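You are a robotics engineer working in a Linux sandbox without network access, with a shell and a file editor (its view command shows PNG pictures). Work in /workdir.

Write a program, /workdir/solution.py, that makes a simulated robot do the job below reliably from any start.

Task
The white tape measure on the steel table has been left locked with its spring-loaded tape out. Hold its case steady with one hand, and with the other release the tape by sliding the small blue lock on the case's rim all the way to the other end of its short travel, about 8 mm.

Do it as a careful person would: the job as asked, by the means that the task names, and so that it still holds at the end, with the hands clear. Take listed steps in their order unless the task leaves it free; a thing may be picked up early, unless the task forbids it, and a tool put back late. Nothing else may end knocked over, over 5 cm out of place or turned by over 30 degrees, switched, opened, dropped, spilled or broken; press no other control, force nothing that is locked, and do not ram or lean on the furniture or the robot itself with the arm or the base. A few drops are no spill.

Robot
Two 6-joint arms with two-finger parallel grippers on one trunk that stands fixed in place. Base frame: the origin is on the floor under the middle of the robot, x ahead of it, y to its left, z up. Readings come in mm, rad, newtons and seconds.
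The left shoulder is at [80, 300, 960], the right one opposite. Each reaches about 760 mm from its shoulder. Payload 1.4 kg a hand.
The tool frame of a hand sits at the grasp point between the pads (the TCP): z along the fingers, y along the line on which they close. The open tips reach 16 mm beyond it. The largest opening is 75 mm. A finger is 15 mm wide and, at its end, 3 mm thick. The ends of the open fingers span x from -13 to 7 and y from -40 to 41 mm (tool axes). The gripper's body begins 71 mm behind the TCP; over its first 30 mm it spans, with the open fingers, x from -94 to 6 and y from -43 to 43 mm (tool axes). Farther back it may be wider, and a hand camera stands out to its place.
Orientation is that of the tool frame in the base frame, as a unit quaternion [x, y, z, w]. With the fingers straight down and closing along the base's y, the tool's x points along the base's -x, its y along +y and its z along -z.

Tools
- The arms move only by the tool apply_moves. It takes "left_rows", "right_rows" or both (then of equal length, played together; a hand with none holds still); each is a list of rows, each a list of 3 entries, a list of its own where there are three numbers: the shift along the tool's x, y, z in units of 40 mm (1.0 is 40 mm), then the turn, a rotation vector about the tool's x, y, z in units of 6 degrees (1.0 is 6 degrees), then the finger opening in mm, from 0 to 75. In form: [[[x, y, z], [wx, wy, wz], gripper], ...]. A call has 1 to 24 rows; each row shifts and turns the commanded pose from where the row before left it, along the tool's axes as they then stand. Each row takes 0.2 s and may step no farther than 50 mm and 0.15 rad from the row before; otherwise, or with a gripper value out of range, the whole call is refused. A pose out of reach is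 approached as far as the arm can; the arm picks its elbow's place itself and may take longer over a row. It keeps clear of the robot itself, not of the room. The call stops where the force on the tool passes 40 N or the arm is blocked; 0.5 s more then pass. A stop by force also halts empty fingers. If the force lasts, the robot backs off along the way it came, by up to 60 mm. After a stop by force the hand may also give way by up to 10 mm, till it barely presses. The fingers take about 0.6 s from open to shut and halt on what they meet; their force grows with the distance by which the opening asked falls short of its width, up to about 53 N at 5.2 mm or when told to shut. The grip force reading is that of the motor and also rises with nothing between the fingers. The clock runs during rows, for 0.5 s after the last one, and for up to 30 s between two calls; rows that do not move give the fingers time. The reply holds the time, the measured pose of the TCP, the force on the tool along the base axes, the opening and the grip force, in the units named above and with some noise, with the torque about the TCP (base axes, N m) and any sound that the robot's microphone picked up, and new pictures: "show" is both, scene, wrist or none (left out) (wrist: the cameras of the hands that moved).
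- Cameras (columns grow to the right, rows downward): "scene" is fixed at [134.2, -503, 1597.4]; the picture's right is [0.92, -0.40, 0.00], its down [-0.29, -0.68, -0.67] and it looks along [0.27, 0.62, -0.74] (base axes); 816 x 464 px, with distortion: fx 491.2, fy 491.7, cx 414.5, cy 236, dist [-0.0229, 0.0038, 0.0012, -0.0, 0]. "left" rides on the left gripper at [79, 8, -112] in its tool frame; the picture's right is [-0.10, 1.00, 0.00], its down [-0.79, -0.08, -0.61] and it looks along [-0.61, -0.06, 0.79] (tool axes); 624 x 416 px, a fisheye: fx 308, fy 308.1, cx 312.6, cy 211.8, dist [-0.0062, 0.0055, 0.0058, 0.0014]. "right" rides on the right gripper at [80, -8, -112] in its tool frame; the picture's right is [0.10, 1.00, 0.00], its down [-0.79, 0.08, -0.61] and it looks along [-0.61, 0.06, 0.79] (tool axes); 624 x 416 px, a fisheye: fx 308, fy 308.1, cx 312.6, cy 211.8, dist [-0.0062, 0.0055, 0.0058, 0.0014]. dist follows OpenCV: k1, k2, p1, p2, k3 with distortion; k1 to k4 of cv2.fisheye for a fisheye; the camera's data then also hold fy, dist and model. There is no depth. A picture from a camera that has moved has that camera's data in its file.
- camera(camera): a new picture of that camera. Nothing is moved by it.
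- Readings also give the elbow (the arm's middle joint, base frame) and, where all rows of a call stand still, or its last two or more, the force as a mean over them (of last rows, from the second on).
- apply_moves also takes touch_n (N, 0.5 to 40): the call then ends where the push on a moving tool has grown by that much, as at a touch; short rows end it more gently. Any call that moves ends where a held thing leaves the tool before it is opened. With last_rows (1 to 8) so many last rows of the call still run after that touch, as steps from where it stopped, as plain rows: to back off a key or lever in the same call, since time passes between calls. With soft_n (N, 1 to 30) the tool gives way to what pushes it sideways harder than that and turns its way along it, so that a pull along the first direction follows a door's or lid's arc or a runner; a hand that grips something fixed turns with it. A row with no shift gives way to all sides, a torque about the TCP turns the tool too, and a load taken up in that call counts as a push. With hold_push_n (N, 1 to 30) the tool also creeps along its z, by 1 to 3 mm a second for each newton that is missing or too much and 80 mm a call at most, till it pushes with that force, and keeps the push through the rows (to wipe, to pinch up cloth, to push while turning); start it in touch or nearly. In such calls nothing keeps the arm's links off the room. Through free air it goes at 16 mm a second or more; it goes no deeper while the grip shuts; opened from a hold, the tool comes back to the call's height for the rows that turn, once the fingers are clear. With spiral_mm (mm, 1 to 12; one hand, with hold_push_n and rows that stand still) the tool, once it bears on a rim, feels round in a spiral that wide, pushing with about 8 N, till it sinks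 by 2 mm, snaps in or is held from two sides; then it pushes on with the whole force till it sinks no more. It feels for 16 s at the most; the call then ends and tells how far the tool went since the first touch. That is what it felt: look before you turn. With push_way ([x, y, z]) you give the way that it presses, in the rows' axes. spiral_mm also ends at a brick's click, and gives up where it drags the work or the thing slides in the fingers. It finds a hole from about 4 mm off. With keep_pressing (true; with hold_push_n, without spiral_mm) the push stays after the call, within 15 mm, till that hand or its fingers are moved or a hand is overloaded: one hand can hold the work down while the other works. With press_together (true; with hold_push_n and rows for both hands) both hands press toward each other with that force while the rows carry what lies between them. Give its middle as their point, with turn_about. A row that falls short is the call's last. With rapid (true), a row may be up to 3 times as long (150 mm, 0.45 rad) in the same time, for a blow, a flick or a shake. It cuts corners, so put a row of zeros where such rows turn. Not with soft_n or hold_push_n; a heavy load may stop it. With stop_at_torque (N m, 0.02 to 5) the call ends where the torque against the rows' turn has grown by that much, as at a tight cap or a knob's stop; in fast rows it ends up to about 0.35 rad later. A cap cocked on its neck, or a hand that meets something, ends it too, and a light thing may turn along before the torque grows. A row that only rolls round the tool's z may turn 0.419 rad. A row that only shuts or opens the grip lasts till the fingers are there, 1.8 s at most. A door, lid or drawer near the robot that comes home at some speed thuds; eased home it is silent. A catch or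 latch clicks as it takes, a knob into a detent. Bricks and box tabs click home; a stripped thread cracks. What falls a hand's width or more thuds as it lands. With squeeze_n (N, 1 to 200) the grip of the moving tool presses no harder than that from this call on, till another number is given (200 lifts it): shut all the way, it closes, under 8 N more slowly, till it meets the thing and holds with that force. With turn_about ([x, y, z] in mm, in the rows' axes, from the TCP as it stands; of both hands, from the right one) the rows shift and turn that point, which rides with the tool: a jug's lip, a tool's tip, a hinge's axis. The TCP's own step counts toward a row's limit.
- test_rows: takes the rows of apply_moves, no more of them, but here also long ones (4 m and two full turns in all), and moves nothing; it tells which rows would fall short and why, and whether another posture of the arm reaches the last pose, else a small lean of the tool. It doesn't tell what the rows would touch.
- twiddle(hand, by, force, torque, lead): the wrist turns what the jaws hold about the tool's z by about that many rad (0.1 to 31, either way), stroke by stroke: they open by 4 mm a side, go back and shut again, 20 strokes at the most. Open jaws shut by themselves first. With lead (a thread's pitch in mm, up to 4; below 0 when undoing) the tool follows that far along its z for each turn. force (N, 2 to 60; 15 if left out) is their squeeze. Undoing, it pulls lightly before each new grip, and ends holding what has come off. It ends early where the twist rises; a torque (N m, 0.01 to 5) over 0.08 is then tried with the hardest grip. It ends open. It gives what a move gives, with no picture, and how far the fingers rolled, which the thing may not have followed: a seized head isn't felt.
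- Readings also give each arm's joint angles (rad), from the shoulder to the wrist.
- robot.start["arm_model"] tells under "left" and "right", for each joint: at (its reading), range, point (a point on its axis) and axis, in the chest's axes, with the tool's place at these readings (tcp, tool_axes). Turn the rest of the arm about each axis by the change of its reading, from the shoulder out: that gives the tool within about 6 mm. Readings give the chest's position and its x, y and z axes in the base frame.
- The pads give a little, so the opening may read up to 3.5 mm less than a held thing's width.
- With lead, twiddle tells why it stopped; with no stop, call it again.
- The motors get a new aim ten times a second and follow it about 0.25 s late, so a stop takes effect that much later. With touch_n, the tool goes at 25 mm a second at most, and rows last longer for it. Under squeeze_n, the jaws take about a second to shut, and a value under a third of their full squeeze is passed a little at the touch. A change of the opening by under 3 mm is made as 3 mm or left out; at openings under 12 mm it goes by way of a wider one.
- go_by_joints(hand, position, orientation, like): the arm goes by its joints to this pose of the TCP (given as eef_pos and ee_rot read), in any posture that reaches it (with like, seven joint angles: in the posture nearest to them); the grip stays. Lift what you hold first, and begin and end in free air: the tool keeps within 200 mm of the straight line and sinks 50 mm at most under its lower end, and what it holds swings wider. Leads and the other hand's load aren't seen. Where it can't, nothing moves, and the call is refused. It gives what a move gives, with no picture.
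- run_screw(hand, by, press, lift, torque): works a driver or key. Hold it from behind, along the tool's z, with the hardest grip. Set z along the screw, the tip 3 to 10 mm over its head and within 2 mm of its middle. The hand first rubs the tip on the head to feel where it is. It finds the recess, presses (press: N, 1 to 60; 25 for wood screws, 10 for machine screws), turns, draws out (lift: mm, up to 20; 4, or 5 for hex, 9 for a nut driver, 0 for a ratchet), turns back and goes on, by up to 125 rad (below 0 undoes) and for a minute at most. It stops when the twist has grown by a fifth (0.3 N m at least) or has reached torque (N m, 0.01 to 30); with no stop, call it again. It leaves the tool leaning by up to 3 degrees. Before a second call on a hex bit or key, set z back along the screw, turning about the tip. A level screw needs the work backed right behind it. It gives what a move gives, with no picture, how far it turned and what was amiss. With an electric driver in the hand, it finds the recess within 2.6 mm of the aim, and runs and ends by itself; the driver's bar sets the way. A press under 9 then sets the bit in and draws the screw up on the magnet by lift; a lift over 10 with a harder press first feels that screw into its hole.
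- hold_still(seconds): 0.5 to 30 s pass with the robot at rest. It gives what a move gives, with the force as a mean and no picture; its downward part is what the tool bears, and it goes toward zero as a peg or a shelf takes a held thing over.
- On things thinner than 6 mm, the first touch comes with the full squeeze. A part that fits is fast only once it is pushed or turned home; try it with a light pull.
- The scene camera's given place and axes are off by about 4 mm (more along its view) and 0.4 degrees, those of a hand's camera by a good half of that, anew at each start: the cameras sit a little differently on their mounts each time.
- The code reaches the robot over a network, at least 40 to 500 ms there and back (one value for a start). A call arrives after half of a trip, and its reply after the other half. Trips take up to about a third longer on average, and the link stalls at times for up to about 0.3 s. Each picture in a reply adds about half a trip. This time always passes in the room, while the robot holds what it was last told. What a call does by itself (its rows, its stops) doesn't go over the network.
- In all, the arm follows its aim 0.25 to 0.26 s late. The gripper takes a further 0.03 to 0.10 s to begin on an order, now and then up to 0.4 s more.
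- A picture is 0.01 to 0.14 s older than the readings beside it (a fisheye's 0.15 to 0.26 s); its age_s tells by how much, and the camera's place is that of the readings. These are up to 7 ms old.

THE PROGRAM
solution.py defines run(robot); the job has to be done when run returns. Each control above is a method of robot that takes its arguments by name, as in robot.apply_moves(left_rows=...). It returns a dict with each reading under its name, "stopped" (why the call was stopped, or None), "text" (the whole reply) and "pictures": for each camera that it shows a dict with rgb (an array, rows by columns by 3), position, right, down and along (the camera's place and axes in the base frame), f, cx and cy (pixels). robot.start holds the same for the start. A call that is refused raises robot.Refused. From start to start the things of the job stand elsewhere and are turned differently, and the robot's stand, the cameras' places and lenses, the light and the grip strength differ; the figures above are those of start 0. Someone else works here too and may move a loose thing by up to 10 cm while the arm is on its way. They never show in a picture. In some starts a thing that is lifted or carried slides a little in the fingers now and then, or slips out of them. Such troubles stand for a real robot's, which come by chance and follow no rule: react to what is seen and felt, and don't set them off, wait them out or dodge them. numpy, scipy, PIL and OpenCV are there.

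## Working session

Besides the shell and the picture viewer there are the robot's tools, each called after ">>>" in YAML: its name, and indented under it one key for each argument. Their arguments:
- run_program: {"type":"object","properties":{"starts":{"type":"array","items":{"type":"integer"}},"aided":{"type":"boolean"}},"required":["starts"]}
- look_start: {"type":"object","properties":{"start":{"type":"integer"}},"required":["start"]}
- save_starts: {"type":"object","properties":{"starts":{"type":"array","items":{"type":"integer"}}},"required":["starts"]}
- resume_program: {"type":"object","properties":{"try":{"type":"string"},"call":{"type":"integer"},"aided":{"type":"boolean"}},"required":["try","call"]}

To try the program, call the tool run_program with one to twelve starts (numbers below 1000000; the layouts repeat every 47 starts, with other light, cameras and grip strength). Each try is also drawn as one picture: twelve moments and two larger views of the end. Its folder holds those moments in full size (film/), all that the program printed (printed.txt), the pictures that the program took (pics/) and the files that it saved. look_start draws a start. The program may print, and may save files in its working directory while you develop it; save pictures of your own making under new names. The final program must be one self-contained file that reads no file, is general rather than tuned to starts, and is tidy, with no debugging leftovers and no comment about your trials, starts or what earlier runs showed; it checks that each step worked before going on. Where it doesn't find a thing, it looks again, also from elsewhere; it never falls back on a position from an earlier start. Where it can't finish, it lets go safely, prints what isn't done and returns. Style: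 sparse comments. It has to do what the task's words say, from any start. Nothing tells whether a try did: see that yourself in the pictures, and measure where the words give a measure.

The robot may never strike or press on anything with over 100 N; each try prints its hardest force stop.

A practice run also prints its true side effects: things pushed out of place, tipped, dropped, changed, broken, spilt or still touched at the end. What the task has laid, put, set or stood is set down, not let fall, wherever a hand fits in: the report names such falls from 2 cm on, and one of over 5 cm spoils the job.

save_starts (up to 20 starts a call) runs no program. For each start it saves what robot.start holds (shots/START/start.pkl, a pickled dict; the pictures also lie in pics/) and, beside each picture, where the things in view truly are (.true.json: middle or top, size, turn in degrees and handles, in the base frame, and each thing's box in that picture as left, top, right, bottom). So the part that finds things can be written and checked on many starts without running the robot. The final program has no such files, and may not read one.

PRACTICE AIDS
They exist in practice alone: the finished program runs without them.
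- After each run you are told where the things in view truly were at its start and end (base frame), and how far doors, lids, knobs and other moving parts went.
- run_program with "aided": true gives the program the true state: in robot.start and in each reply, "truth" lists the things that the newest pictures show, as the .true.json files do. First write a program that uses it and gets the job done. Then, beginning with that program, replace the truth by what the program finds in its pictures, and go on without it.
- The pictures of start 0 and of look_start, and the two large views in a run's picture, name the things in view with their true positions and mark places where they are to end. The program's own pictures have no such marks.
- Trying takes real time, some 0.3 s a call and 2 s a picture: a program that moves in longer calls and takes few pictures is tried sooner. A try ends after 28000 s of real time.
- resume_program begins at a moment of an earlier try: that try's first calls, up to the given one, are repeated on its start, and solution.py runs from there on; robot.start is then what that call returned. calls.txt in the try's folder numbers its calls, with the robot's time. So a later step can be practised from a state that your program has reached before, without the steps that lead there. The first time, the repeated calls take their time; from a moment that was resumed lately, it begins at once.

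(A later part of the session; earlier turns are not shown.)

```bash
cd /workdir && cat src/c_plan.py src/d_arm.py
```

```text
# Where the hands go

HOVER = 70.
LINK_MARGIN = 25.
PRESS = 26.
BRACE = .33  # the holding hand's push against the sliding one, for each newton it presses
AHEAD, OUT = np.eye(3)[:2]
PLAY = 5.  # mm between each open finger and the lock


def finger_corners(near, far, opening=0.):
    """Corners of both fingers between two distances from their tips."""
    corners = np.array([(x, s * (3 + .178 * d + .25 * max(d - 30, 0)), 16 - d)
                        for d in (near, far) for x in (6.3, -6 - .91 * d) for s in (-1, 1)])
    return corners + np.multiply.outer(opening / 2, np.sign(corners) * [0, 1, 0])


def tip_lead(Rs):
    """How much lower the tips are than the fingers behind them."""
    heights = Rs[:, 2] @ finger_corners(0, 30).T
    return heights[:, 4:].min(1) - heights[:, :4].min(1)


def wrist_turns(hand, case, step):
    """Tool orientations that the wrist can take at the case, in case axes."""
    toward = case.p - shoulder(hand)
    pitch, yaw, roll = np.radians(grid(np.arange(100, 191, step), np.arange(-72, 73, 1.5 * step),
                                       np.arange(-108, 109, 2 * step))).T
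    turns = Rot.from_euler('YXZ', np.c_[pitch, yaw, roll]).as_matrix()
    return case.R.T @ rotz(np.arctan2(toward[1], toward[0])) @ turns


def short(value, least, ample):
    return np.where(value < least, np.inf, (np.maximum(ample - value, 0) / (ample - least)) ** 2)


def rate_postures(hand, case, p, R, opening):
    """Cost of tool poses in case axes by reach, room over the table and the camera's view."""
    q, spare = inverse(hand, case.p + p @ case.R.T, case.R @ R)
    centres, radii = body_balls(hand, q, opening)
    local = (centres[:, 16:] - case.p) @ case.R
    room = [np.linalg.norm(local - np.clip(local, *box), axis=-1) for box in ((-HALF, HALF), TAPE)]
    room = (np.min([centres[:, 16:, 2] - case.p[2] + HALF[2], *room], 0) - radii[16:]).min(1)
    view = np.degrees(np.arcsin(unit(p + R @ CAMERA - HALF[2] * UP)[:, 2]))
    return q, short(spare, 4, 40) + short(spare, 4, 14) + short(joint_room(q), .06, .35) + short(room, 10, 40) + short(view, 8, 45)


def best_of(count, cost, **fields):
    keep = np.argsort(cost)[:count]
    keep = keep[np.isfinite(cost[keep])]
    return dict(cost=cost[keep], **{name: np.asarray(value)[keep] for name, value in fields.items()})


def lock_overlap(p, Rs):
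    """How deep within both pads lies a part of the lock that they can hold by: an edge, or a face nearly flat to them."""
    spots = grid(np.linspace(-1, 1, 5), [1], np.linspace(-1, 1, 5))
    u, v, w = np.moveaxis((LOCK_AT + LOCK_HALF * spots - p[:, None]) @ Rs - TIP, -1, 0)
    inside = np.min([-w, 6.3 - u, (u + 6 - .91 * w) / 1.35, w + 26], 0)
    facing = np.trunc(spots) * Rs[:, None, :, 1]
    holds = [((s * facing).max(2) > .78) | (s * v == (s * v).max(1, keepdims=True)) for s in (-1, 1)]
    return np.min([np.where(hold, inside, -9).max(1) for hold in holds], 0)


def slide_poses(hand, case):
    """Poses with the lock between the open fingers and their edges at the case's wall."""
    z = np.tile(directions(np.arange(-200, 21, 4), np.arange(-86, -13, 3)), (2, 1))
    y = unit(np.cross(z, OUT)) * np.repeat([1, -1], len(z) // 2)[:, None]
    Rs = np.stack([np.cross(y, z), y, z], -1)
    Rs = Rs[joint_room(inverse(hand, case.p + case.R @ LOCK_AT, case.R @ Rs)[0]) > -.2]
    down = unit(Rs[:, :, 2] * [1, 0, 1])
    opening = 2 * (lock_extent(Rs[:, :, 1]) - Rs[:, :, 1] @ LOCK_AT + PLAY)
    parts = [finger_corners(d, d + 30, opening) @ Rs.swapaxes(1, 2) for d in (0, 30)]
    normals = directions(np.arange(60, 121, 5), np.arange(-8, 89, 4))
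    apart = [case_extent(normals) + TRAVEL * np.maximum(normals[:, 0], 0) - (part @ normals.T).min(1) for part in parts]
    lowest = np.min([part[..., 2].min(1) for part in parts], 0)
    found = []
    for depth in np.arange(-4, 15, 1.5):
        p = (LOCK_AT + depth * down - Rs @ TIP) * [1, 0, 1]
        p[:, 1] = np.max([((a - p @ normals.T) / normals[:, 1]).min(1) for a in apart], 0)
        overlap, shallow, over_table = lock_overlap(p, Rs), lock_overlap(p - 4 * down, Rs), p[:, 2] + lowest + HALF[2]
        q, cost = rate_postures(hand, case, p, Rs, 0)
        cost += 3 * short(overlap, 2.5, 6.5) + short(shallow, -1.5, 6.5) + short(over_table, 0, 5)
        found.append((cost, p, q, overlap, over_table))
    cost, p, q, overlap, over_table = (np.array(x) for x in zip(*found))
    pick = cost.argmin(0), np.arange(len(Rs))
    return best_of(250, cost[pick], p=p[pick], R=Rs, q=q[pick], opening=opening, overlap=overlap[pick], over_table=over_table[pick])


def hold_poses(hand, case):
    """Poses with both finger tips, or else the shut fingers, on the case's top."""
    heading, tilt = np.radians(grid(np.arange(0, 360, 10), np.arange(-30, 43, 6))).T
    level = Rot.from_euler('ZY', np.c_[heading, np.pi - tilt]).as_matrix()
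    found = []
    for Rs, opening, spots in ((level, 40., ((0, 0), (0, 6), (-8, 0), (-8, 6), (8, -4), (-4, -8))),
                               (wrist_turns(hand, case, 9), 0., grid((-20, -8, 4, 16), (-18, -6, 6)))):
        corners = finger_corners(0, 30)[:4] * [1, opening == 0, 1]
        foot = corners[(Rs[:, 2] @ corners.T).argmin(1)]
        for x, y in spots:
            point = np.tile([x, y, HALF[2]], (len(Rs), 1))
            p = point - (Rs * foot[:, None]).sum(-1)
            q, cost = rate_postures(hand, case, p, Rs, opening)
            press = np.minimum(PRESS, bearable(hand, q, foot, case.R @ (BRACE * AHEAD - UP)))
            cost += 5 * short(press, 0, 22) + (np.hypot(x + 6, y - 6) / 40) ** 2 + (opening == 0) / 2
            cost += np.where(tip_lead(Rs) > 2, (1 + Rs[:, 2, 2]) ** 2, np.inf)
            found.append(best_of(90 if opening else 40, cost, p=p, R=Rs, q=q, foot=foot, press=press, point=point,
                                 opening=np.full(len(Rs), opening)))
    return {name: np.concatenate([f[name] for f in found]) for name in found[0]}


def balls_on_case(hand, q, opening, case):
    centres, radii = body_balls(hand, q, opening)
    return ((centres - case.p) @ case.R).astype(np.float32), radii + LINK_MARGIN * (radii > 40)


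def best_pair(holder, holds, slider, slides, cases):
    """The cheapest holding and sliding poses that leave each other room, with their cost."""
    best = np.inf, None, None
    if not len(holds['cost']):
        return best
    centres, radii = balls_on_case(holder, holds['q'], 0, cases[holder])
    for opening in set(holds['opening']) - {0}:
        these = holds['opening'] == opening
        centres[these] = balls_on_case(holder, holds['q'][these], opening, cases[holder])[0]
    for i in np.argsort(slides['cost']):
        if slides['cost'][i] + holds['cost'].min() > best[0]:
            break
        q = slides['q'][i]
        loaded = q + give(slider, q, TIP, -8 * cases[slider].R[:, 0])
        way_in = np.vstack([raised(slider, q, h) for h in (0, 30, HOVER)] + [loaded])
        moving = balls_on_case(slider, way_in, slides['opening'][i], cases[slider])[0]
        shifts = TRAVEL * AHEAD, 20 * slides['R'][i, :, 2] - 4 * OUT
        room = np.min([gap((c, radii), (centres, radii)) for c in (*moving[:3], *(moving[0] - s for s in shifts))]
                      + [gap((moving[3, radii > 35], radii[radii > 35]), (centres, radii)) + 10], 0)
        cost = slides['cost'][i] + holds['cost'] + np.where(room < 4, np.inf, 2 * (np.maximum(35 - room, 0) / 30) ** 2)
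        j = cost.argmin()
        if cost[j] < best[0]:
            best = (cost[j], SimpleNamespace(hand=holder, room=room[j], **{k: v[j] for k, v in holds.items()}),
                    SimpleNamespace(hand=slider, **{k: v[i] for k, v in slides.items()}))
    return best


def unlike(poses, hand, liked, shunned=()):
    """Add a cost for turning away from a liked pose and for being near one that failed."""
    if liked and liked.hand == hand:
        poses['cost'] += np.minimum(angle_between(poses['R'], liked.R) - .5, 0)
    for pose in shunned:
        poses['cost'] += (pose.hand == hand) * 3 * np.exp(-(angle_between(poses['R'], pose.R) / .3) ** 2)
    return poses


def plan(cases, shunned, hold=None, slide=None, held_at=None):
    """Holding and sliding poses; cases holds the case's pose as each arm has it.

    Poses like hold and slide are preferred; held_at is the holding arm's posture once it presses.
    """
    pairs = []
    for holder, slider in (('left', 'right'), ('right', 'left')):
        if held_at is None:
            holds = unlike(hold_poses(holder, cases[holder]), holder, hold)
        elif holder == hold.hand:
            holds = dict(cost=np.zeros(1), q=held_at[None], opening=np.array([hold.opening]))
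        else:
            continue
        slides = unlike(slide_poses(slider, cases[slider]), slider, slide, shunned)
        pairs.append(best_pair(holder, holds, slider, slides, cases))
    cost, hold, slide = min(pairs, key=lambda pair: pair[0])
    if not np.isfinite(cost):
        raise Setback("the hands can't both reach the tape measure")
    return hold, slide


def lookout(hand, case):
    """The cost and the posture of this hand's best view of the lock."""
    Rs = wrist_turns(hand, case, 9)
    sight = Rs @ unit([-.35, 0, .94])
    found = []
    for distance in (230, 290):
        p = LOCK_AT - distance * sight - Rs @ CAMERA
        q, cost = rate_postures(hand, case, p, Rs, 75)
        lowest = (p + Rs @ TIP)[:, 2] - 40 * abs(Rs[:, 2, 1])
        cost += 8 * (1 + sight @ [0, .55, .83]) + distance / 300 + np.where(lowest > HALF[2] + 25, 0, np.inf)
        found.append((cost.min(), q[cost.argmin()]))
    return min(found, key=lambda f: f[0])


# Moving

RUN_UP = np.array([.010, .006, .008, .010, .012, .012])  # rad
SQUEEZE = 22.


def near(case, other, mm, degrees):
    return np.linalg.norm(case.p - other.p) < mm and angle_between(case.R, other.R) < np.radians(degrees)


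class Arm:
    def __init__(self, robot, hand, both):
        self.robot, self.hand, self.both = robot, hand, both
        self.read(robot.start)
        self.aim, self.opening = (self.p, self.R), 75.
        self.sag, self.most_give = np.zeros(6), MOST_GIVE
        self.home = raised(hand, self.q, 90)[0]
        stated = View(robot.start['pictures'][hand])
        p, R = robot.start[hand + '_eef_pos'], Rot.from_quat(robot.start[hand + '_ee_rot']).as_matrix()
        self.camera_place, self.camera_axes = R.T @ (stated.eye - p), R.T @ stated.axes
        self.mounts = []
        self.case = None
        self.down = False
        self.mounted(robot.start['pictures'][hand])

    def read(self, reply):
        self.q = np.delete(reply[self.hand + '_joint angles'], 2)
        (self.p,), (self.R,) = forward(self.hand, self.q)
        self.width = reply[self.hand + '_gripper_width']

    def aimed(self):
        return inverse(self.hand, *self.aim)[0][0]

    def rows_to(self, aim, goal, step, ease):
        start = inverse(self.hand, *aim)[0][0]
        ps, Rs = forward(self.hand, np.linspace(start, goal, 21))
        length, turn = np.linalg.norm(np.diff(ps, axis=0), axis=1).max(), angle_between(Rs[1:], Rs[:-1]).max()
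        t = np.linspace(1, 0, int(20 * ease * max(length / step, turn / .12)) + ease + 1)[1:, None]
        for p, R in zip(*forward(self.hand, goal + (start - goal) * t ** ease)):
            turn = Rot.from_matrix(aim[1].T @ R).as_rotvec(degrees=True)
            yield [(aim[1].T @ (p - aim[0]) / 40).tolist(), (turn / 6).tolist(), self.opening], (p, R)
            aim = p, R

    def play(self, postures, step=25., still=1, rows_a_call=24, ease=2):
        """Lead the commanded pose through these postures, straight in joint space."""
        path = [(None, self.aim)]
        postures = np.clip(np.atleast_2d(postures), JOINT_LOW + [.02, .02, .25, .02, .02, .02], JOINT_HIGH - .02)
        for i, goal in enumerate(postures, 1):
            path += self.rows_to(path[-1][1], goal, step, ease if i == len(postures) else 1)
        for i in range(1, len(path), rows_a_call - still):
            rows, aims = zip(*path[i:i + rows_a_call - still])
            rest = [[[0, 0, 0], [0, 0, 0], self.opening]] * still * (aims[-1] is path[-1][1])
            order = {self.hand + '_rows': [*rows, *rest]}
            if 'fall short' in self.robot.test_rows(**order)['text']:
                raise Setback(f"the {self.hand} arm can't go where it should")
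            reply = self.robot.apply_moves(**order, squeeze_n=SQUEEZE)
            for arm in self.both:
                arm.read(reply)
            self.aim = aims[-1]
            if reply['stopped'] or 'out of reach' in reply['text']:
                self.aim = self.p, self.R
                raise Setback(f"the {self.hand} arm was held up: {reply['stopped'] or 'out of reach'}")

    def grip(self, opening):
        self.opening = float(opening)
        self.play(self.aimed(), still=8)

    def move(self, q, via=(), step=25.):
        """Go to a posture in free air, aiming past it by what each joint's friction holds back."""
        way = np.clip((q - (via[-1] if len(via) else self.q)) / .003, -1, 1)
        self.play([*via, q + self.sag + way * FRICTION_LAG], step)

    def settle(self, q, approach):
        """End at a posture by this last stretch (case axes), each joint taking a run-up so that its lag and play repeat."""
        (p,), (R,) = forward(self.hand, q)
        stretch = q - inverse(self.hand, p - self.case.R @ approach, R)[0][0]
        way = np.where(stretch < 0, -1, 1)
        before, lag = q + self.sag - way * np.maximum(abs(stretch), RUN_UP), way * FRICTION_LAG
        self.play([before - lag] * 3 + [before + lag, q + self.sag + lag], 12.)

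    def push(self, q, point, force):
        """Bear on a point (tool axes) at posture q through the joints' give; gives the force (case axes) it could."""
        shares = np.linspace(1, 0, 101)
        aims = q + self.sag + shares[:, None] * give(self.hand, q, point, self.case.R @ force)
        i = np.argmax(np.linalg.norm(forward(self.hand, aims)[0] - self.p, axis=1) < self.most_give)
        self.play(aims[i], 12., 1, 4, 1)
        return shares[i] * force

    def posture(self, p, R, height=0):
        return raised(self.hand, inverse(self.hand, self.case.p + self.case.R @ p, self.case.R @ R)[0], height)[0]

    def on_case(self, point):
        return self.case.R.T @ (self.p + self.R @ point - self.case.p)

    def mounted(self, picture):
        view = View(picture)
        view.eye, view.axes = self.p + self.R @ self.camera_place, self.R @ self.camera_axes
        if self.width > 73:
            self.mounts.append(mount_error(view, self.p, self.R, self.width))
        surest = max(share for _, share in self.mounts)
        view.eye = view.eye + self.R @ np.median([error for error, share in self.mounts if share > .85 * surest], 0)
        return view

    def view(self):
        return self.mounted(self.robot.camera(camera=self.hand)['pictures'][self.hand])

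    def look(self, doubt=12):
        """Find the case within about doubt mm of where it was last seen; gives the lock's way left, if it shows."""
        for _ in range(2):
            self.seen = view = self.view()
            turns = np.radians(4 * np.arange(-(doubt // 10), doubt // 10 + 1))
            guesses = [self.case]
            for height in 10 * np.arange(-(doubt // 20), doubt // 20 + 1):
                guesses += search_case(view, self.case.p + height * UP, self.case.R, doubt, turns, 2 if height == 0 else 1)
            self.fit = fit = max((fit_case(view, g.p, g.R, doubt / 12, doubt / 7) for g in guesses), key=lambda f: f.edges + f.label)
            clear = fit.edges >= 45 and fit.label >= 12 and near(fit, self.case, 1.6 * doubt, doubt / 1.5)
            if clear or fit.edges >= 28 and near(fit, self.case, 6, 3):
                self.case = fit
                return lock_left(view, fit)
        raise Setback("the tape measure isn't where it was")

    def reach(self, p, R, approach, within, height=0):
        """Go to a pose in case axes, or this high over it, and mend the miss by looking."""
        for _ in range(4):
            q = self.posture(p, R, height)
            self.settle(q, approach)
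            self.sag = np.clip(self.sag + np.clip(.6 * (q - self.q), -.008, .008), -.025, .025)
            self.look()
            (goal,), (axes,) = forward(self.hand, self.posture(p, R, height))
            miss = np.linalg.norm(goal - self.p + (axes - self.R) @ TIP)
            if miss < within:
                return
        if miss > within + 3:
            raise Setback(f"the {self.hand} hand doesn't settle where it should")
```

```bash
cd /workdir && cat src/e_job.py dev.py lg.sh
```

```text
# The job

ATTEMPTS = 6
FORCE_STEP, MOST_FORCE = 1., 16.
THINNEST = 10.  # mm between the fingers while they have the lock
DONE_WITHIN = 1.25  # mm of the lock's travel


class Job:
    def __init__(self, robot):
        self.robot = robot
        self.arms = {}
        self.arms.update({hand: Arm(robot, hand, self.arms.values()) for hand in SIDE})
        self.order = list(self.arms.values())
        self.misses = 0
        self.shunned = []
        self.left = TRAVEL

    def cases(self):
        return {hand: arm.case for hand, arm in self.arms.items()}

    def travel(self, arm, goal):
        """Move between two postures in free air, over the tape measure and round the other arm."""
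        other = next(a for a in self.arms.values() if a is not arm)
        obstacle = body_balls(other.hand, other.q, other.opening)
        t = np.linspace(0, 1, 41)[:, None]
        paths = []
        for aside, lift in grid((0, .15, .35), (0, .12, .25, .45)):
            path = arm.q + (goal - arm.q) * t - np.sin(np.pi * t) * [aside, lift, 0, 0, 0, 0]
            centres, radii = body_balls(arm.hand, path, arm.opening)
            room, low = gap((centres[:, None], radii), obstacle)[:, 0], (centres[..., 2] - radii).min(1)
            clear = min(room.min() - min(20, room[0], room[-1]), low.min() - min(TABLE_Z + 70, low[0], low[-1]))
            paths.append((min(clear + 2, 0) - aside - lift, path))
        path = max(paths, key=lambda x: x[0])[1]
        arm.move(goal, path[5:-1:5], 35.)

    def hover(self, pose):
        arm = self.arms[pose.hand]
        self.travel(arm, arm.posture(pose.p, pose.R, HOVER))
        return arm

    def go_home(self):
        for arm in self.order:
            arm.sag = np.zeros(6)
            self.travel(arm, arm.home)
            arm.grip(75)
            arm.view()

    def views_of_table(self):
        if self.misses < 2:
            for _ in range(2):
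                yield View(self.robot.camera(camera='scene')['pictures']['scene'])
        for x, y in ((400, 120), (430, -30), (350, 330)):
            for arm in self.order:
                self.travel(arm, inverse(arm.hand, [x, -SIDE[arm.hand] * y, 1060], np.diag([-1., 1, -1]))[0][0])
                view = arm.view()
                self.travel(arm, arm.home)
                yield view

    def survey(self):
        middle, turns = np.array([560, 60, TABLE_Z + HALF[2]]), np.radians(np.arange(0, 360, 6))
        for view in self.views_of_table():
            guess = search_case(view, middle, np.eye(3), 350, turns)[0]
            if guess.score > .45:
                fit = fit_case(view, guess.p, guess.R, .3, .5, (3, 2, 2, 1.5))
                for arm in self.order:
                    arm.case = SimpleNamespace(p=fit.p, R=rotz(yaw_of(fit.R)))
                return
        raise Setback("the tape measure wasn't found")

    def choose(self):
        """Plan for both hands and let each take a close look from over its place."""
        hold, slide = plan(self.cases(), self.shunned)
        self.misses += 1
        slider = self.hover(slide)
        slider.look(40)
        self.misses = 0
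        self.travel(slider, slider.home)
        self.order.sort(key=lambda arm: arm is slider)
        self.hover(hold).look(40)
        hold, slide = plan(self.cases(), self.shunned, hold, slide)
        self.order = [self.arms[slide.hand], self.arms[hold.hand]]
        if slide.hand != slider.hand:
            self.travel(self.order[0], self.order[0].home)
        return hold, slide

    def press(self, hold, down, brace=0.):
        arm = self.arms[hold.hand]
        force = min(brace, BRACE * down) * AHEAD - down * UP
        return -arm.push(arm.posture(hold.p, hold.R), hold.foot, force)[2]

    def hold(self, hold):
        """Set the fingers on the case's top and press it to the table; gives the force."""
        arm = self.hover(hold)
        arm.look(25)
        arm.opening, arm.down = float(hold.opening), True
        for height, within in ((28, 10), (8, 4)):
            arm.reach(hold.p, hold.R, -8 * UP, within, height)
        arm.settle(arm.posture(hold.p, hold.R, -2), -8 * UP)
        for wanted in (4, 10, 18, PRESS):
            down = self.press(hold, wanted)
            arm.look()
            miss = arm.on_case(hold.foot) - hold.point
            self.note(press=down, miss=miss, lag=np.linalg.norm(arm.aim[0] - arm.p))
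            if abs(miss[2] + 1) > 3.5 or np.linalg.norm(miss) > 12:
                raise Setback("the hand isn't on top of the case")
            if down < wanted:
                break
        return down

    def pinch(self, hold, slide):
        """Bring the open fingers round the lock, close to the case's wall, and shut them on it."""
        slider, holder = self.order
        self.hover(slide).look(20)
        held, slide = plan(self.cases(), self.shunned, hold, slide, holder.q)
        self.note(slide=slide, room=held.room)
        self.hover(slide).look(20)
        self.shunned.append(slide)
        slider.opening, slider.down = float(slide.opening), True
        p, way = slide.p - (TRAVEL - self.left) * AHEAD - OUT, unit(slide.R[:, 2] - .25 * OUT)
        for back, run_up, within, height in ((22, 8, 4, 22), (22, 8, 2, 0), (0, 18, 2.5, 0)):
            slider.reach(p - back * way, slide.R, run_up * way, within, height)
            self.note(miss=slider.on_case(TIP) - (p - back * way + slide.R @ TIP))
        slider.grip(0)
        slider.look()
        self.note(miss=slider.on_case(TIP) - (p + slide.R @ TIP), width=slider.width, expected=slide.opening - 2 * PLAY)
        if not THINNEST < slider.width < slide.opening - PLAY:
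            raise Setback("the lock isn't between the fingers")
        return slide

    def slide(self, hold, down, slide):
        """Draw the lock along, harder whenever it stands still and braced by the holding hand, till it is at its stop."""
        arm = self.order[0]
        before, start = arm.case, arm.on_case(0 * TIP)
        point = slide.R.T @ (LOCK_AT - slide.p)
        most_weight = np.clip(16 - down, 0, .6 * bearable(arm.hand, arm.q[None], point, -UP)[0])
        force, moved_at, gone = 2, 4, 0
        while force < MOST_FORCE:
            weight = min(most_weight, force - 2)
            arm.push(arm.posture(start - (gone + 2) * AHEAD, slide.R), point, -force * AHEAD - weight * UP)
            with suppress(Setback):
                self.press(hold, down, .6 * (force - 1))
            left = arm.look()
            off = start - arm.on_case(0 * TIP)
            last, gone = gone, off[0]
            self.note(force=force, weight=weight, gone=gone, left=str(left), off=-off, shift=arm.case.p - before.p, lag=np.linalg.norm(arm.aim[0] - arm.p), width=arm.width)
            if not near(arm.case, before, 18, 10):
                raise Setback('the case slipped')
            if gone > TRAVEL + 6 or np.linalg.norm(off[1:]) > 8 or arm.width < THINNEST:
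                raise Setback('the fingers slipped off the lock')
            if gone > last + .8:
                moved_at = force
            elif gone > self.left - .5 or gone > self.left - 2.5 and force > moved_at + 2:
                return
            else:
                force += FORCE_STEP

    def withdraw(self, hold, down, slide):
        arm = self.order[0]
        with suppress(Setback):
            self.press(hold, down)
        arm.push(arm.q, TIP, 0 * UP)
        arm.grip(slide.opening + 2)
        p, along = arm.on_case(0 * TIP), slide.R[:, 2]
        for back, out in ((6, 8), (24, 8)):
            arm.move(arm.posture(p - back * along + out * OUT, slide.R), step=15.)
        self.note(left=str(arm.look()))

    def let_go(self):
        for arm in self.order:
            if arm.down:
                with suppress(Setback, self.robot.Refused):
                    arm.push(arm.q, TIP, 0 * UP)
                with suppress(Setback, self.robot.Refused):
                    arm.move(raised(arm.hand, arm.q, HOVER)[0])
                    arm.down = False

    def check(self):
        """How far the lock still has to go, as seen with both hands clear of the case."""
        self.go_home()
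        for (cost, q), arm in sorted(((lookout(arm.hand, arm.case), arm) for arm in self.order), key=lambda x: x[0][0]):
            if np.isfinite(cost):
                self.travel(arm, q)
                left = arm.look(40)
                self.travel(arm, arm.home)
                if left is not None:
                    return left
        raise Setback("the lock can't be seen")

    def attempt(self):
        self.go_home()
        self.survey()
        hold, slide = self.choose()
        self.note(hold=hold, slide=slide)
        try:
            down = self.hold(hold)
            try:
                slide = self.pinch(hold, slide)
                self.slide(hold, down, slide)
            except Setback as why:
                print(f'Setback: {why}.')
            if self.order[0].down:
                self.withdraw(hold, down, self.shunned[-1])
        finally:
            self.let_go()
        self.left = self.check()
        if self.left > DONE_WITHIN:
            raise Setback(f'the lock is {self.left:.0f} mm short of its stop')


def run(robot):
    job = Job(robot)
    for _ in range(ATTEMPTS):
        try:
            job.attempt()
            print('The lock is at the other end and the tape is released.')
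            return
        except (Setback, robot.Refused) as why:
            print(f'Setback: {why}.')
    print("Not done: the lock isn't known to be at the other end.")


import pickle, json, builtins
_out = open('log.txt', 'w'); BRIEF = []
def print(*a):
    builtins.print(*a, file=_out); _out.flush()
    if str(a[0]).startswith(('Setback', 'Not done', 'The lock')): BRIEF.append(str(a[0])[:110].replace('Setback: ', '!'))
np.set_printoptions(precision=2, suppress=True, linewidth=220)
LOG = []
STATE = dict(truth=None, t=0, force={})
class Spy:
    def __init__(s, robot): s.robot = robot; s.start = robot.start; s.Refused = robot.Refused
    def __getattr__(s, name):
        def call(**kw):
            r = getattr(s.robot, name)(**kw)
            if r.get('truth'): STATE['truth'] = r['truth']
            if 't' in r: STATE['t'] = r['t']
            for h in SIDE:
                if h + '_contact_force' in r: STATE['force'][h] = np.array(r[h + '_contact_force'])
            if r.get('stopped'): print('  stopped:', r['stopped'])
            if name == 'test_rows':
                if 'every row' not in r['text']: print('  test>', r['text'][:300])
            elif name != 'camera':
                for l in r['text'].split('\n'):
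                    if not l.startswith(('t:', 'left_', 'right_', 'chest', 'left joints', 'right joints', 'stops so far')): print('  >', l[:200])
            return r
        return call
def _truth():
    return ' '.join(f"{x['centre'][:2]} {x['yaw']}" if 'yaw' in x else f"lock {x['now']}" for x in STATE['truth'] or [] if x['name'].endswith('measure') or 'lock' in x['name'])
_look = Arm.look
def look(s, *a, **k):
    prior = s.case; ok = False; left = None
    try:
        left = _look(s, *a, **k); ok = True
        return left
    finally:
        f = s.fit
        import sys
        tag = sys._getframe(1).f_code.co_name
        if tag == 'reach': tag = sys._getframe(2).f_code.co_name
        print(len(LOG), '%.0fs' % STATE['t'], s.hand[0], tag, 'ok' if ok else 'FAIL', f.edges, f.label, 'case', f.p.round(1), '%.1f' % np.degrees(yaw_of(f.R)), 'tilt', np.degrees(f.R[:2, 2]).round(1), 'tip', s.on_case(TIP).round(1), 'F', (s.case.R.T @ STATE['force'].get(s.hand, UP)).round(0), 'L', left, '|', _truth())
        v = s.seen
        if tag == 'check': BRIEF.append(f'L={left}')
        LOG.append(dict(tag=tag, hand=s.hand, ok=ok, lens=v.lens, eye=v.eye, axes=v.axes, fit=(f.p, f.R), prior=(prior.p, prior.R), p=s.p, R=s.R, width=s.width, truth=STATE['truth']))
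Arm.look = look
MOVES = []
_settle = Arm.settle
def settle(s, q, *a, **k):
    q0, c0 = s.q, s.aimed()
    _settle(s, q, *a, **k)
    MOVES.append((s.hand, q0, c0, q, s.aimed(), s.q, s.sag))
Arm.settle = settle
def note(s, **kw):
    if 'press' in kw: STATE['N'] = kw['press']
    if 'expected' in kw: BRIEF.append('N%.0f looks %d miss %s w%.0f/%.0f:' % (STATE['N'], len(LOG), kw['miss'].round(1).tolist(), kw['width'], kw['expected']))
    if 'gone' in kw and (kw['gone'] > .8 or kw['force'] > 14): BRIEF.append('%d>%.1f' % (kw['force'], kw['gone']))
    for k, v in kw.items():
        if isinstance(v, SimpleNamespace): print('   ', k, v.hand, {a: np.round(b, 2).tolist() for a, b in vars(v).items() if a not in ('hand', 'R')}, 'z', v.R[:, 2], 'x', v.R[:, 0])
    print('      ', *[f'{k}={np.round(v, 1) if not isinstance(v, str) else v}' for k, v in kw.items() if not isinstance(v, SimpleNamespace)])
Job.note = note
_init = Job.__init__
def init(s, robot):
    _init(s, robot); STATE['job'] = s
Job.__init__ = init
_run = run
def run(robot):
    try: _run(Spy(robot))
    finally:
        for a in STATE['job'].arms.values(): print('mount', a.hand, [(e.round(1).tolist(), round(float(s), 2)) for e, s in a.mounts])
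        builtins.print(' '.join(BRIEF))
        pickle.dump(LOG, open('log.pkl', 'wb')); pickle.dump(MOVES, open('moves.pkl', 'wb'))
ATTEMPTS = 2
#!/bin/bash
# lg.sh RUN from to : compact log
python3 - "$@" <<'P'
import sys,re
L=open(f'/workdir/runs/{sys.argv[1]}/log.txt').read().split('\n'); a,b=int(sys.argv[2]),int(sys.argv[3]); cur=0; out=[]
for l in L:
    m=re.match(r'(\d+) \d+s ',l)
    if m: cur=int(m[1])
    if not a<=cur<=b or not l.strip() or l.startswith(('mount','  stopped')): continue
    l=re.sub(r'\[\s+','[',re.sub(r'\s+',' ',l)).replace("'","").replace(' L None','').replace(' left=None','').replace('. ',' ').replace('.]',']')
    if m: out.append(re.sub(r'^(\d+) \d+s',r'\1',l).replace(' ok','').replace('case ',''))
    elif out and re.match(r' (force|miss|press|left|room)',l): out[-1]+=' ##'+re.sub(r' (off|shift)=\[.*?\]','',l)
    else: out.append(l[:260])
print('\n'.join(out))
P
```

View /workdir/start0/pics/000_scene.png

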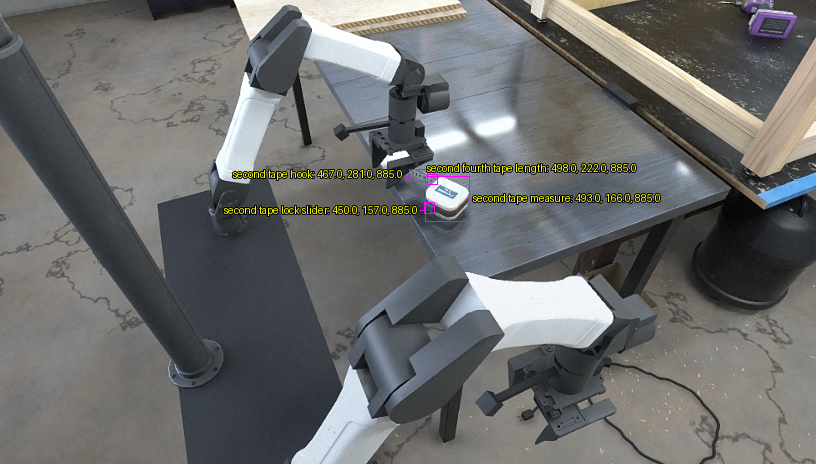

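```bash
cd /workdir && ls runs | tail -12 && cat t8.py t17.py sheet.py && ls runs/018*/ | head -30
```

```text
016_start5
016_start7
017_start0
017_start28
017_start29
017_start3
018_start0
018_start18
018_start2
018_start29
018_start5
018_start7
import pickle,time,sys
from multiprocessing import Pool
for f in ('a_geo','c_plan'): exec(open(f'src/{f}.py').read())
np.set_printoptions(precision=2,suppress=True,linewidth=200)
lay=pickle.load(open('lay.pkl','rb'))
def one(s):
    c,y=lay[s]; case=SimpleNamespace(p=c,R=rotz(np.radians(y))); t0=time.time()
    try: H,S=plan(dict(left=case,right=case),[])
    except Setback: return f'{s} NONE {c} {y} '+str({h:(len(slide_poses(h,case)['cost']),len(hold_poses(h,case)['cost'])) for h in SIDE})
    sp=lambda a: inverse(a.hand,*forward(a.hand,a.q))[1][0]
    return ' '.join(map(str,(s,'n%3d'%((y+90)%360),S.hand[0],'c %.1f'%S.cost,'z',S.R[:,2],'xy %.1f'%S.R[1,0],'tip',(S.p+S.R@TIP).round(),'ov %.1f tb %.0f'%(S.overlap,S.over_table),'sp %.0f'%sp(S),'| H c %.1f'%H.cost,int(H.opening),H.point[:2],'tilt %.0f'%np.degrees(np.arccos(-H.R[2,2])),'sp %.0f'%sp(H),'N %.0f'%H.press,'room %.0f'%H.room,'%.1fs'%(time.time()-t0))))
with Pool(2) as P:
    for r in P.imap(one,[int(a) for a in sys.argv[1:]] or range(47)): print(r,flush=True)
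import pickle,time,sys
from multiprocessing import Pool
for f in ('a_geo','c_plan'): exec(open(f'src/{f}.py').read())
np.set_printoptions(precision=2,suppress=True,linewidth=200)
lay=pickle.load(open('lay.pkl','rb'))
def one(s):
    c,y=lay[s]; out=[]
    for d,a,t in [(0,0,0),(40,180,0),(40,205,0),(40,230,0),(40,155,0),(0,0,20),(0,0,-20),(40,190,20),(40,190,-20)]:
        case=SimpleNamespace(p=c+d*directions([a],[0])[0],R=rotz(np.radians(y+t)))
        try: H,S=plan(dict(left=case,right=case),[]); out.append(f'{d}/{a}/{t}: {S.hand[0]} {S.cost:.1f}+{H.cost:.1f} ov{S.overlap:.1f}')
        except Setback: out.append(f'{d}/{a}/{t}: -')
    return f'{s} {c[:2]} '+' | '.join(out)
with Pool(2) as P:
    for r in P.imap(one,[int(a) for a in sys.argv[1:]] or range(47)): print(r,flush=True)
import pickle,sys
from PIL import Image, ImageDraw
for f in ('a_geo','b_vis'): exec(open(f'src/{f}.py').read())
def view_of(e):
    v=View(e['lens']); v.eye,v.axes=e['eye'],e['axes']; return v
if __name__=='__main__':
    L=pickle.load(open(f'runs/{sys.argv[1]}/log.pkl','rb')); ids=[int(a) for a in sys.argv[2:]]
    W=4 if len(ids)>4 else 2; S=1500//W if W==4 else 600
    im=Image.new('RGB',(W*S,S*((len(ids)+W-1)//W)))
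        e=L[i]; v=view_of(e); p,R=e['fit']
        c=v.pixel(p+R@[5,25,5]); h=min(200,308*65/np.linalg.norm(v.eye-p))
        t=Image.fromarray(e['lens']['rgb']).transform((S,S),Image.EXTENT,(c[0]-h,c[1]-h,c[0]+h,c[1]+h),Image.BICUBIC)
        ImageDraw.Draw(t).text((4,4),f"{i} {e['hand']} {e['tag']}",fill=(255,0,0))
        im.paste(t,(k%W*S,k//W*S))
    im.save('view/sheet.png')
runs/018_start0/:
calls.txt
film
film.png
log.pkl
log.txt
moves.pkl
pics
printed.txt
solution.py

runs/018_start18/:
calls.txt
film
film.png
log.pkl
log.txt
moves.pkl
pics
printed.txt
solution.py

runs/018_start2/:
calls.txt
film
film.png
log.pkl
log.txt
moves.pkl
pics
```

```bash
cd /workdir && time OMP_NUM_THREADS=1 python3 t8.py
```

```text
0 n210 r c 1.2 z [ 0.16 -0.62 -0.77] xy 0.8 tip [14. 44. -2.] ov 5.9 tb 10 sp 47 | H c 1.3 0 [ 16. -18.] tilt 28 sp 49 N 18 room 23 4.2s
1 n356 r c 2.5 z [-0.86  0.18 -0.48] xy -1.0 tip [15. 47.  0.] ov 5.0 tb 2 sp 18 | H c 1.9 0 [-8. -6.] tilt 48 sp 28 N 12 room 44 1.9s
2 n 27 l c 1.4 z [ 0.79 -0.05 -0.62] xy -1.0 tip [16. 44. -1.] ov 6.5 tb 2 sp 31 | H c 1.8 0 [-8. -6.] tilt 39 sp 40 N 11 room 35 2.1s
3 n308 r c 0.1 z [-0.41 -0.12 -0.91] xy -1.0 tip [11. 44. -6.] ov 6.0 tb 4 sp 33 | H c 0.4 40 [-4. -8.] tilt 30 sp 56 N 17 room 26 3.7s
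4 n269 r c 1.2 z [-0.07 -0.64 -0.77] xy 0.8 tip [14. 44. -0.] ov 6.1 tb 14 sp 34 | H c 1.5 0 [ 4. -6.] tilt 48 sp 45 N 14 room 37 4.3s
5 n301 r c 2.6 z [-0.9  -0.   -0.44] xy -1.0 tip [15. 44.  0.] ov 6.3 tb 2 sp 12 | H c 1.7 0 [-8. -6.] tilt 34 sp 34 N 12 room 37 2.3s
6 n 96 l c 2.5 z [ 0.4  -0.51 -0.77] xy -0.9 tip [16. 43. -3.] ov 4.8 tb 4 sp 33 | H c 1.5 0 [-20.  -6.] tilt 39 sp 30 N 14 room 29 3.0s
7 n 23 l c 5.4 z [ 0.92  0.06 -0.39] xy -1.0 tip [10. 48.  2.] ov 4.0 tb 3 sp 5 | H c 4.1 0 [ 4. -6.] tilt 62 sp 25 N 6 room 42 1.8s
8 n302 r c 0.0 z [-0.31 -0.09 -0.95] xy -1.0 tip [12. 44. -6.] ov 6.4 tb 7 sp 39 | H c 1.2 0 [-8. -6.] tilt 48 sp 46 N 15 room 33 3.6s
9 n345 r c 2.7 z [-0.88  0.19 -0.44] xy -1.0 tip [15. 47.  0.] ov 5.3 tb 2 sp 19 | H c 1.7 0 [-8. -6.] tilt 41 sp 36 N 12 room 41 1.9s
10 n285 r c 0.9 z [-0.51 -0.23 -0.83] xy -1.0 tip [11. 44. -4.] ov 5.3 tb 3 sp 28 | H c 1.9 0 [ 4. -6.] tilt 54 sp 33 N 12 room 34 3.0s
11 n227 l c 1.0 z [-0.79 -0.   -0.62] xy -1.0 tip [12. 44. -1.] ov 6.5 tb 2 sp 171 | H c 1.3 0 [-20.  -6.] tilt 40 sp 39 N 15 room 24 7.1s
12 n221 r c 1.2 z [-0.07 -0.64 -0.77] xy 0.8 tip [14. 44. -0.] ov 6.1 tb 14 sp 109 | H c 1.2 0 [-8. -6.] tilt 43 sp 32 N 16 room 32 8.1s
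13 n155 l c 1.2 z [-0.16 -0.62 -0.77] xy 0.8 tip [14. 44. -2.] ov 5.9 tb 10 sp 154 | H c 1.5 0 [-20.  -6.] tilt 39 sp 28 N 14 room 33 6.9s
14 n351 r c 0.1 z [-0.42  0.03 -0.91] xy -1.0 tip [11. 45. -6.] ov 6.3 tb 5 sp 32 | H c 0.9 0 [-20.  -6.] tilt 27 sp 35 N 18 room 32 2.1s
15 n149 l c 1.2 z [-0.16 -0.62 -0.77] xy 0.8 tip [14. 44. -2.] ov 5.9 tb 10 sp 112 | H c 0.7 0 [-20.  -6.] tilt 31 sp 84 N 25 room 24 7.7s
16 n209 r c 1.3 z [ 0.16 -0.62 -0.77] xy 0.8 tip [14. 44. -2.] ov 5.9 tb 10 sp 33 | H c 2.0 0 [16. -6.] tilt 48 sp 39 N 14 room 26 3.1s
17 n295 r c 0.0 z [-0.32 -0.07 -0.95] xy -1.0 tip [12. 44. -6.] ov 6.5 tb 7 sp 44 | H c 1.7 0 [-8. -6.] tilt 54 sp 46 N 13 room 38 2.6s
18 n217 l c 3.2 z [-0.42 -0.54 -0.73] xy 0.8 tip [12. 47. -4.] ov 3.8 tb 2 sp 197 | H c 4.8 0 [-20.   6.] tilt 63 sp 7 N 8 room 10 3.1s
19 n304 r c 0.1 z [-0.33 -0.18 -0.93] xy -1.0 tip [12. 44. -6.] ov 5.8 tb 6 sp 48 | H c 1.5 0 [-8. -6.] tilt 41 sp 39 N 13 room 35 2.6s
20 n189 l c 1.2 z [-0.16 -0.62 -0.77] xy 0.8 tip [14. 44. -2.] ov 5.9 tb 10 sp 120 | H c 3.7 0 [-20.   6.] tilt 63 sp 16 N 9 room 25 2.5s
21 n309 r c 0.1 z [-0.41 -0.12 -0.91] xy -1.0 tip [11. 44. -6.] ov 6.0 tb 4 sp 40 | H c 0.3 40 [-4. -8.] tilt 30 sp 41 N 19 room 25 3.9s
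22 n291 r c 0.4 z [-0.4  -0.25 -0.88] xy -1.0 tip [12. 44. -5.] ov 5.3 tb 5 sp 74 | H c 0.4 40 [-4. -8.] tilt 30 sp 43 N 18 room 30 7.3s
23 n130 l c 1.1 z [-0.02 -0.56 -0.83] xy 0.8 tip [14. 46. -3.] ov 5.4 tb 13 sp 49 | H c 2.4 0 [-20.  -6.] tilt 55 sp 37 N 10 room 29 3.1s
24 n285 r c 1.3 z [-0.79 -0.05 -0.62] xy -1.0 tip [12. 44. -1.] ov 6.5 tb 2 sp 44 | H c 1.1 40 [ 8. -4.] tilt 30 sp 32 N 14 room 32 3.6s
25 n128 l c 1.1 z [-0.02 -0.56 -0.83] xy 0.8 tip [14. 46. -3.] ov 5.4 tb 13 sp 115 | H c 1.8 0 [-20.  -6.] tilt 47 sp 47 N 12 room 29 3.5s
26 n156 l c 1.2 z [-0.16 -0.62 -0.77] xy 0.8 tip [14. 44. -2.] ov 5.9 tb 10 sp 60 | H c 2.0 0 [-20.  -6.] tilt 47 sp 31 N 12 room 32 4.0s
27 n 41 l c 0.7 z [ 0.47  0.   -0.88] xy -1.0 tip [17. 44. -6.] ov 6.9 tb 4 sp 22 | H c 4.3 0 [  4. -18.] tilt 62 sp 28 N 6 room 34 1.9s
28 n 36 l c 0.5 z [ 0.47 -0.03 -0.88] xy -1.0 tip [17. 44. -6.] ov 6.7 tb 4 sp 32 | H c 1.7 0 [ 4. -6.] tilt 39 sp 37 N 12 room 28 2.3s
29 n352 r c 2.2 z [-0.86  0.18 -0.48] xy -1.0 tip [15. 47.  0.] ov 5.0 tb 2 sp 33 | H c 0.6 0 [-8. -6.] tilt 19 sp 37 N 20 room 33 2.1s
30 n327 r c 3.1 z [-0.9   0.19 -0.39] xy -1.0 tip [16. 47.  1.] ov 5.6 tb 2 sp 15 | H c 0.6 40 [-4. -8.] tilt 30 sp 28 N 16 room 33 2.0s
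31 n263 r c 1.1 z [ 0.02 -0.56 -0.83] xy 0.8 tip [14. 46. -3.] ov 5.4 tb 13 sp 58 | H c 1.5 0 [ 4. -6.] tilt 48 sp 34 N 14 room 35 4.4s
32 n222 r c 1.2 z [ 0.16 -0.62 -0.77] xy 0.8 tip [14. 44. -2.] ov 5.9 tb 10 sp 40 | H c 1.3 0 [-20. -18.] tilt 39 sp 40 N 17 room 32 6.6s
33 n219 r c 1.5 z [ 0.11 -0.63 -0.77] xy 0.8 tip [14. 44. -0.] ov 5.9 tb 13 sp 21 | H c 3.2 0 [16. -6.] tilt 48 sp 28 N 10 room 27 4.8s
34 n114 l c 1.4 z [ 0.16 -0.62 -0.77] xy 0.8 tip [14. 44. -2.] ov 5.9 tb 10 sp 26 | H c 2.0 0 [-20.  -6.] tilt 47 sp 32 N 12 room 27 2.7s
35 n 39 l c 1.5 z [ 0.85  0.   -0.53] xy -1.0 tip [14. 44. -0.] ov 6.4 tb 2 sp 35 | H c 2.0 0 [-8. -6.] tilt 47 sp 49 N 11 room 33 2.1s
36 n121 l c 1.2 z [ 0.07 -0.64 -0.77] xy 0.8 tip [14. 44. -0.] ov 6.1 tb 14 sp 33 | H c 2.4 0 [-20.  -6.] tilt 55 sp 39 N 10 room 32 2.8s
37 n154 l c 1.2 z [-0.16 -0.62 -0.77] xy 0.8 tip [14. 44. -2.] ov 5.9 tb 10 sp 108 | H c 0.8 0 [-8. -6.] tilt 40 sp 33 N 19 room 32 7.6s
38 n179 l c 1.2 z [-0.16 -0.62 -0.77] xy 0.8 tip [14. 44. -2.] ov 5.9 tb 10 sp 166 | H c 0.8 0 [-20.  -6.] tilt 40 sp 33 N 21 room 30 5.7s
39 n126 l c 1.1 z [-0.02 -0.56 -0.83] xy 0.8 tip [14. 46. -3.] ov 5.4 tb 13 sp 116 | H c 2.1 0 [-20.  -6.] tilt 47 sp 33 N 11 room 30 3.4s
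40 n 41 l c 0.1 z [ 0.37 -0.08 -0.93] xy -1.0 tip [16. 44. -6.] ov 6.2 tb 6 sp 41 | H c 2.0 0 [16. -6.] tilt 39 sp 43 N 12 room 31 3.2s
41 n337 r c 3.0 z [-0.9   0.19 -0.39] xy -1.0 tip [16. 47.  1.] ov 5.6 tb 2 sp 17 | H c 1.9 0 [-8. -6.] tilt 41 sp 27 N 12 room 40 2.0s
42 n226 r c 1.9 z [ 0.02 -0.64 -0.77] xy 0.8 tip [14. 43.  1.] ov 6.1 tb 16 sp 11 | H c 1.2 0 [ 4. -6.] tilt 43 sp 41 N 15 room 25 6.3s
43 n109 l c 1.8 z [ 0.2  -0.61 -0.77] xy 0.8 tip [15. 45. -3.] ov 5.2 tb 8 sp 17 | H c 1.4 0 [-20.  -6.] tilt 46 sp 30 N 15 room 31 3.3s
44 n 33 l c 1.3 z [ 0.77 -0.16 -0.62] xy -1.0 tip [16. 44. -1.] ov 5.9 tb 1 sp 44 | H c 1.3 0 [-8. -6.] tilt 31 sp 42 N 14 room 32 2.3s
45 n 77 l c 1.0 z [ 0.53 -0.19 -0.83] xy -1.0 tip [17. 44. -5.] ov 5.7 tb 2 sp 29 | H c 2.2 0 [-8. -6.] tilt 59 sp 35 N 12 room 33 2.7s
46 n187 r c 1.5 z [ 0.2  -0.61 -0.77] xy 0.8 tip [15. 45. -3.] ov 5.2 tb 8 sp 59 | H c 4.3 0 [16. -6.] tilt 62 sp 27 N 7 room 15 2.7s
real	1m27.827s
user	2m52.309s
sys	0m0.574s
```

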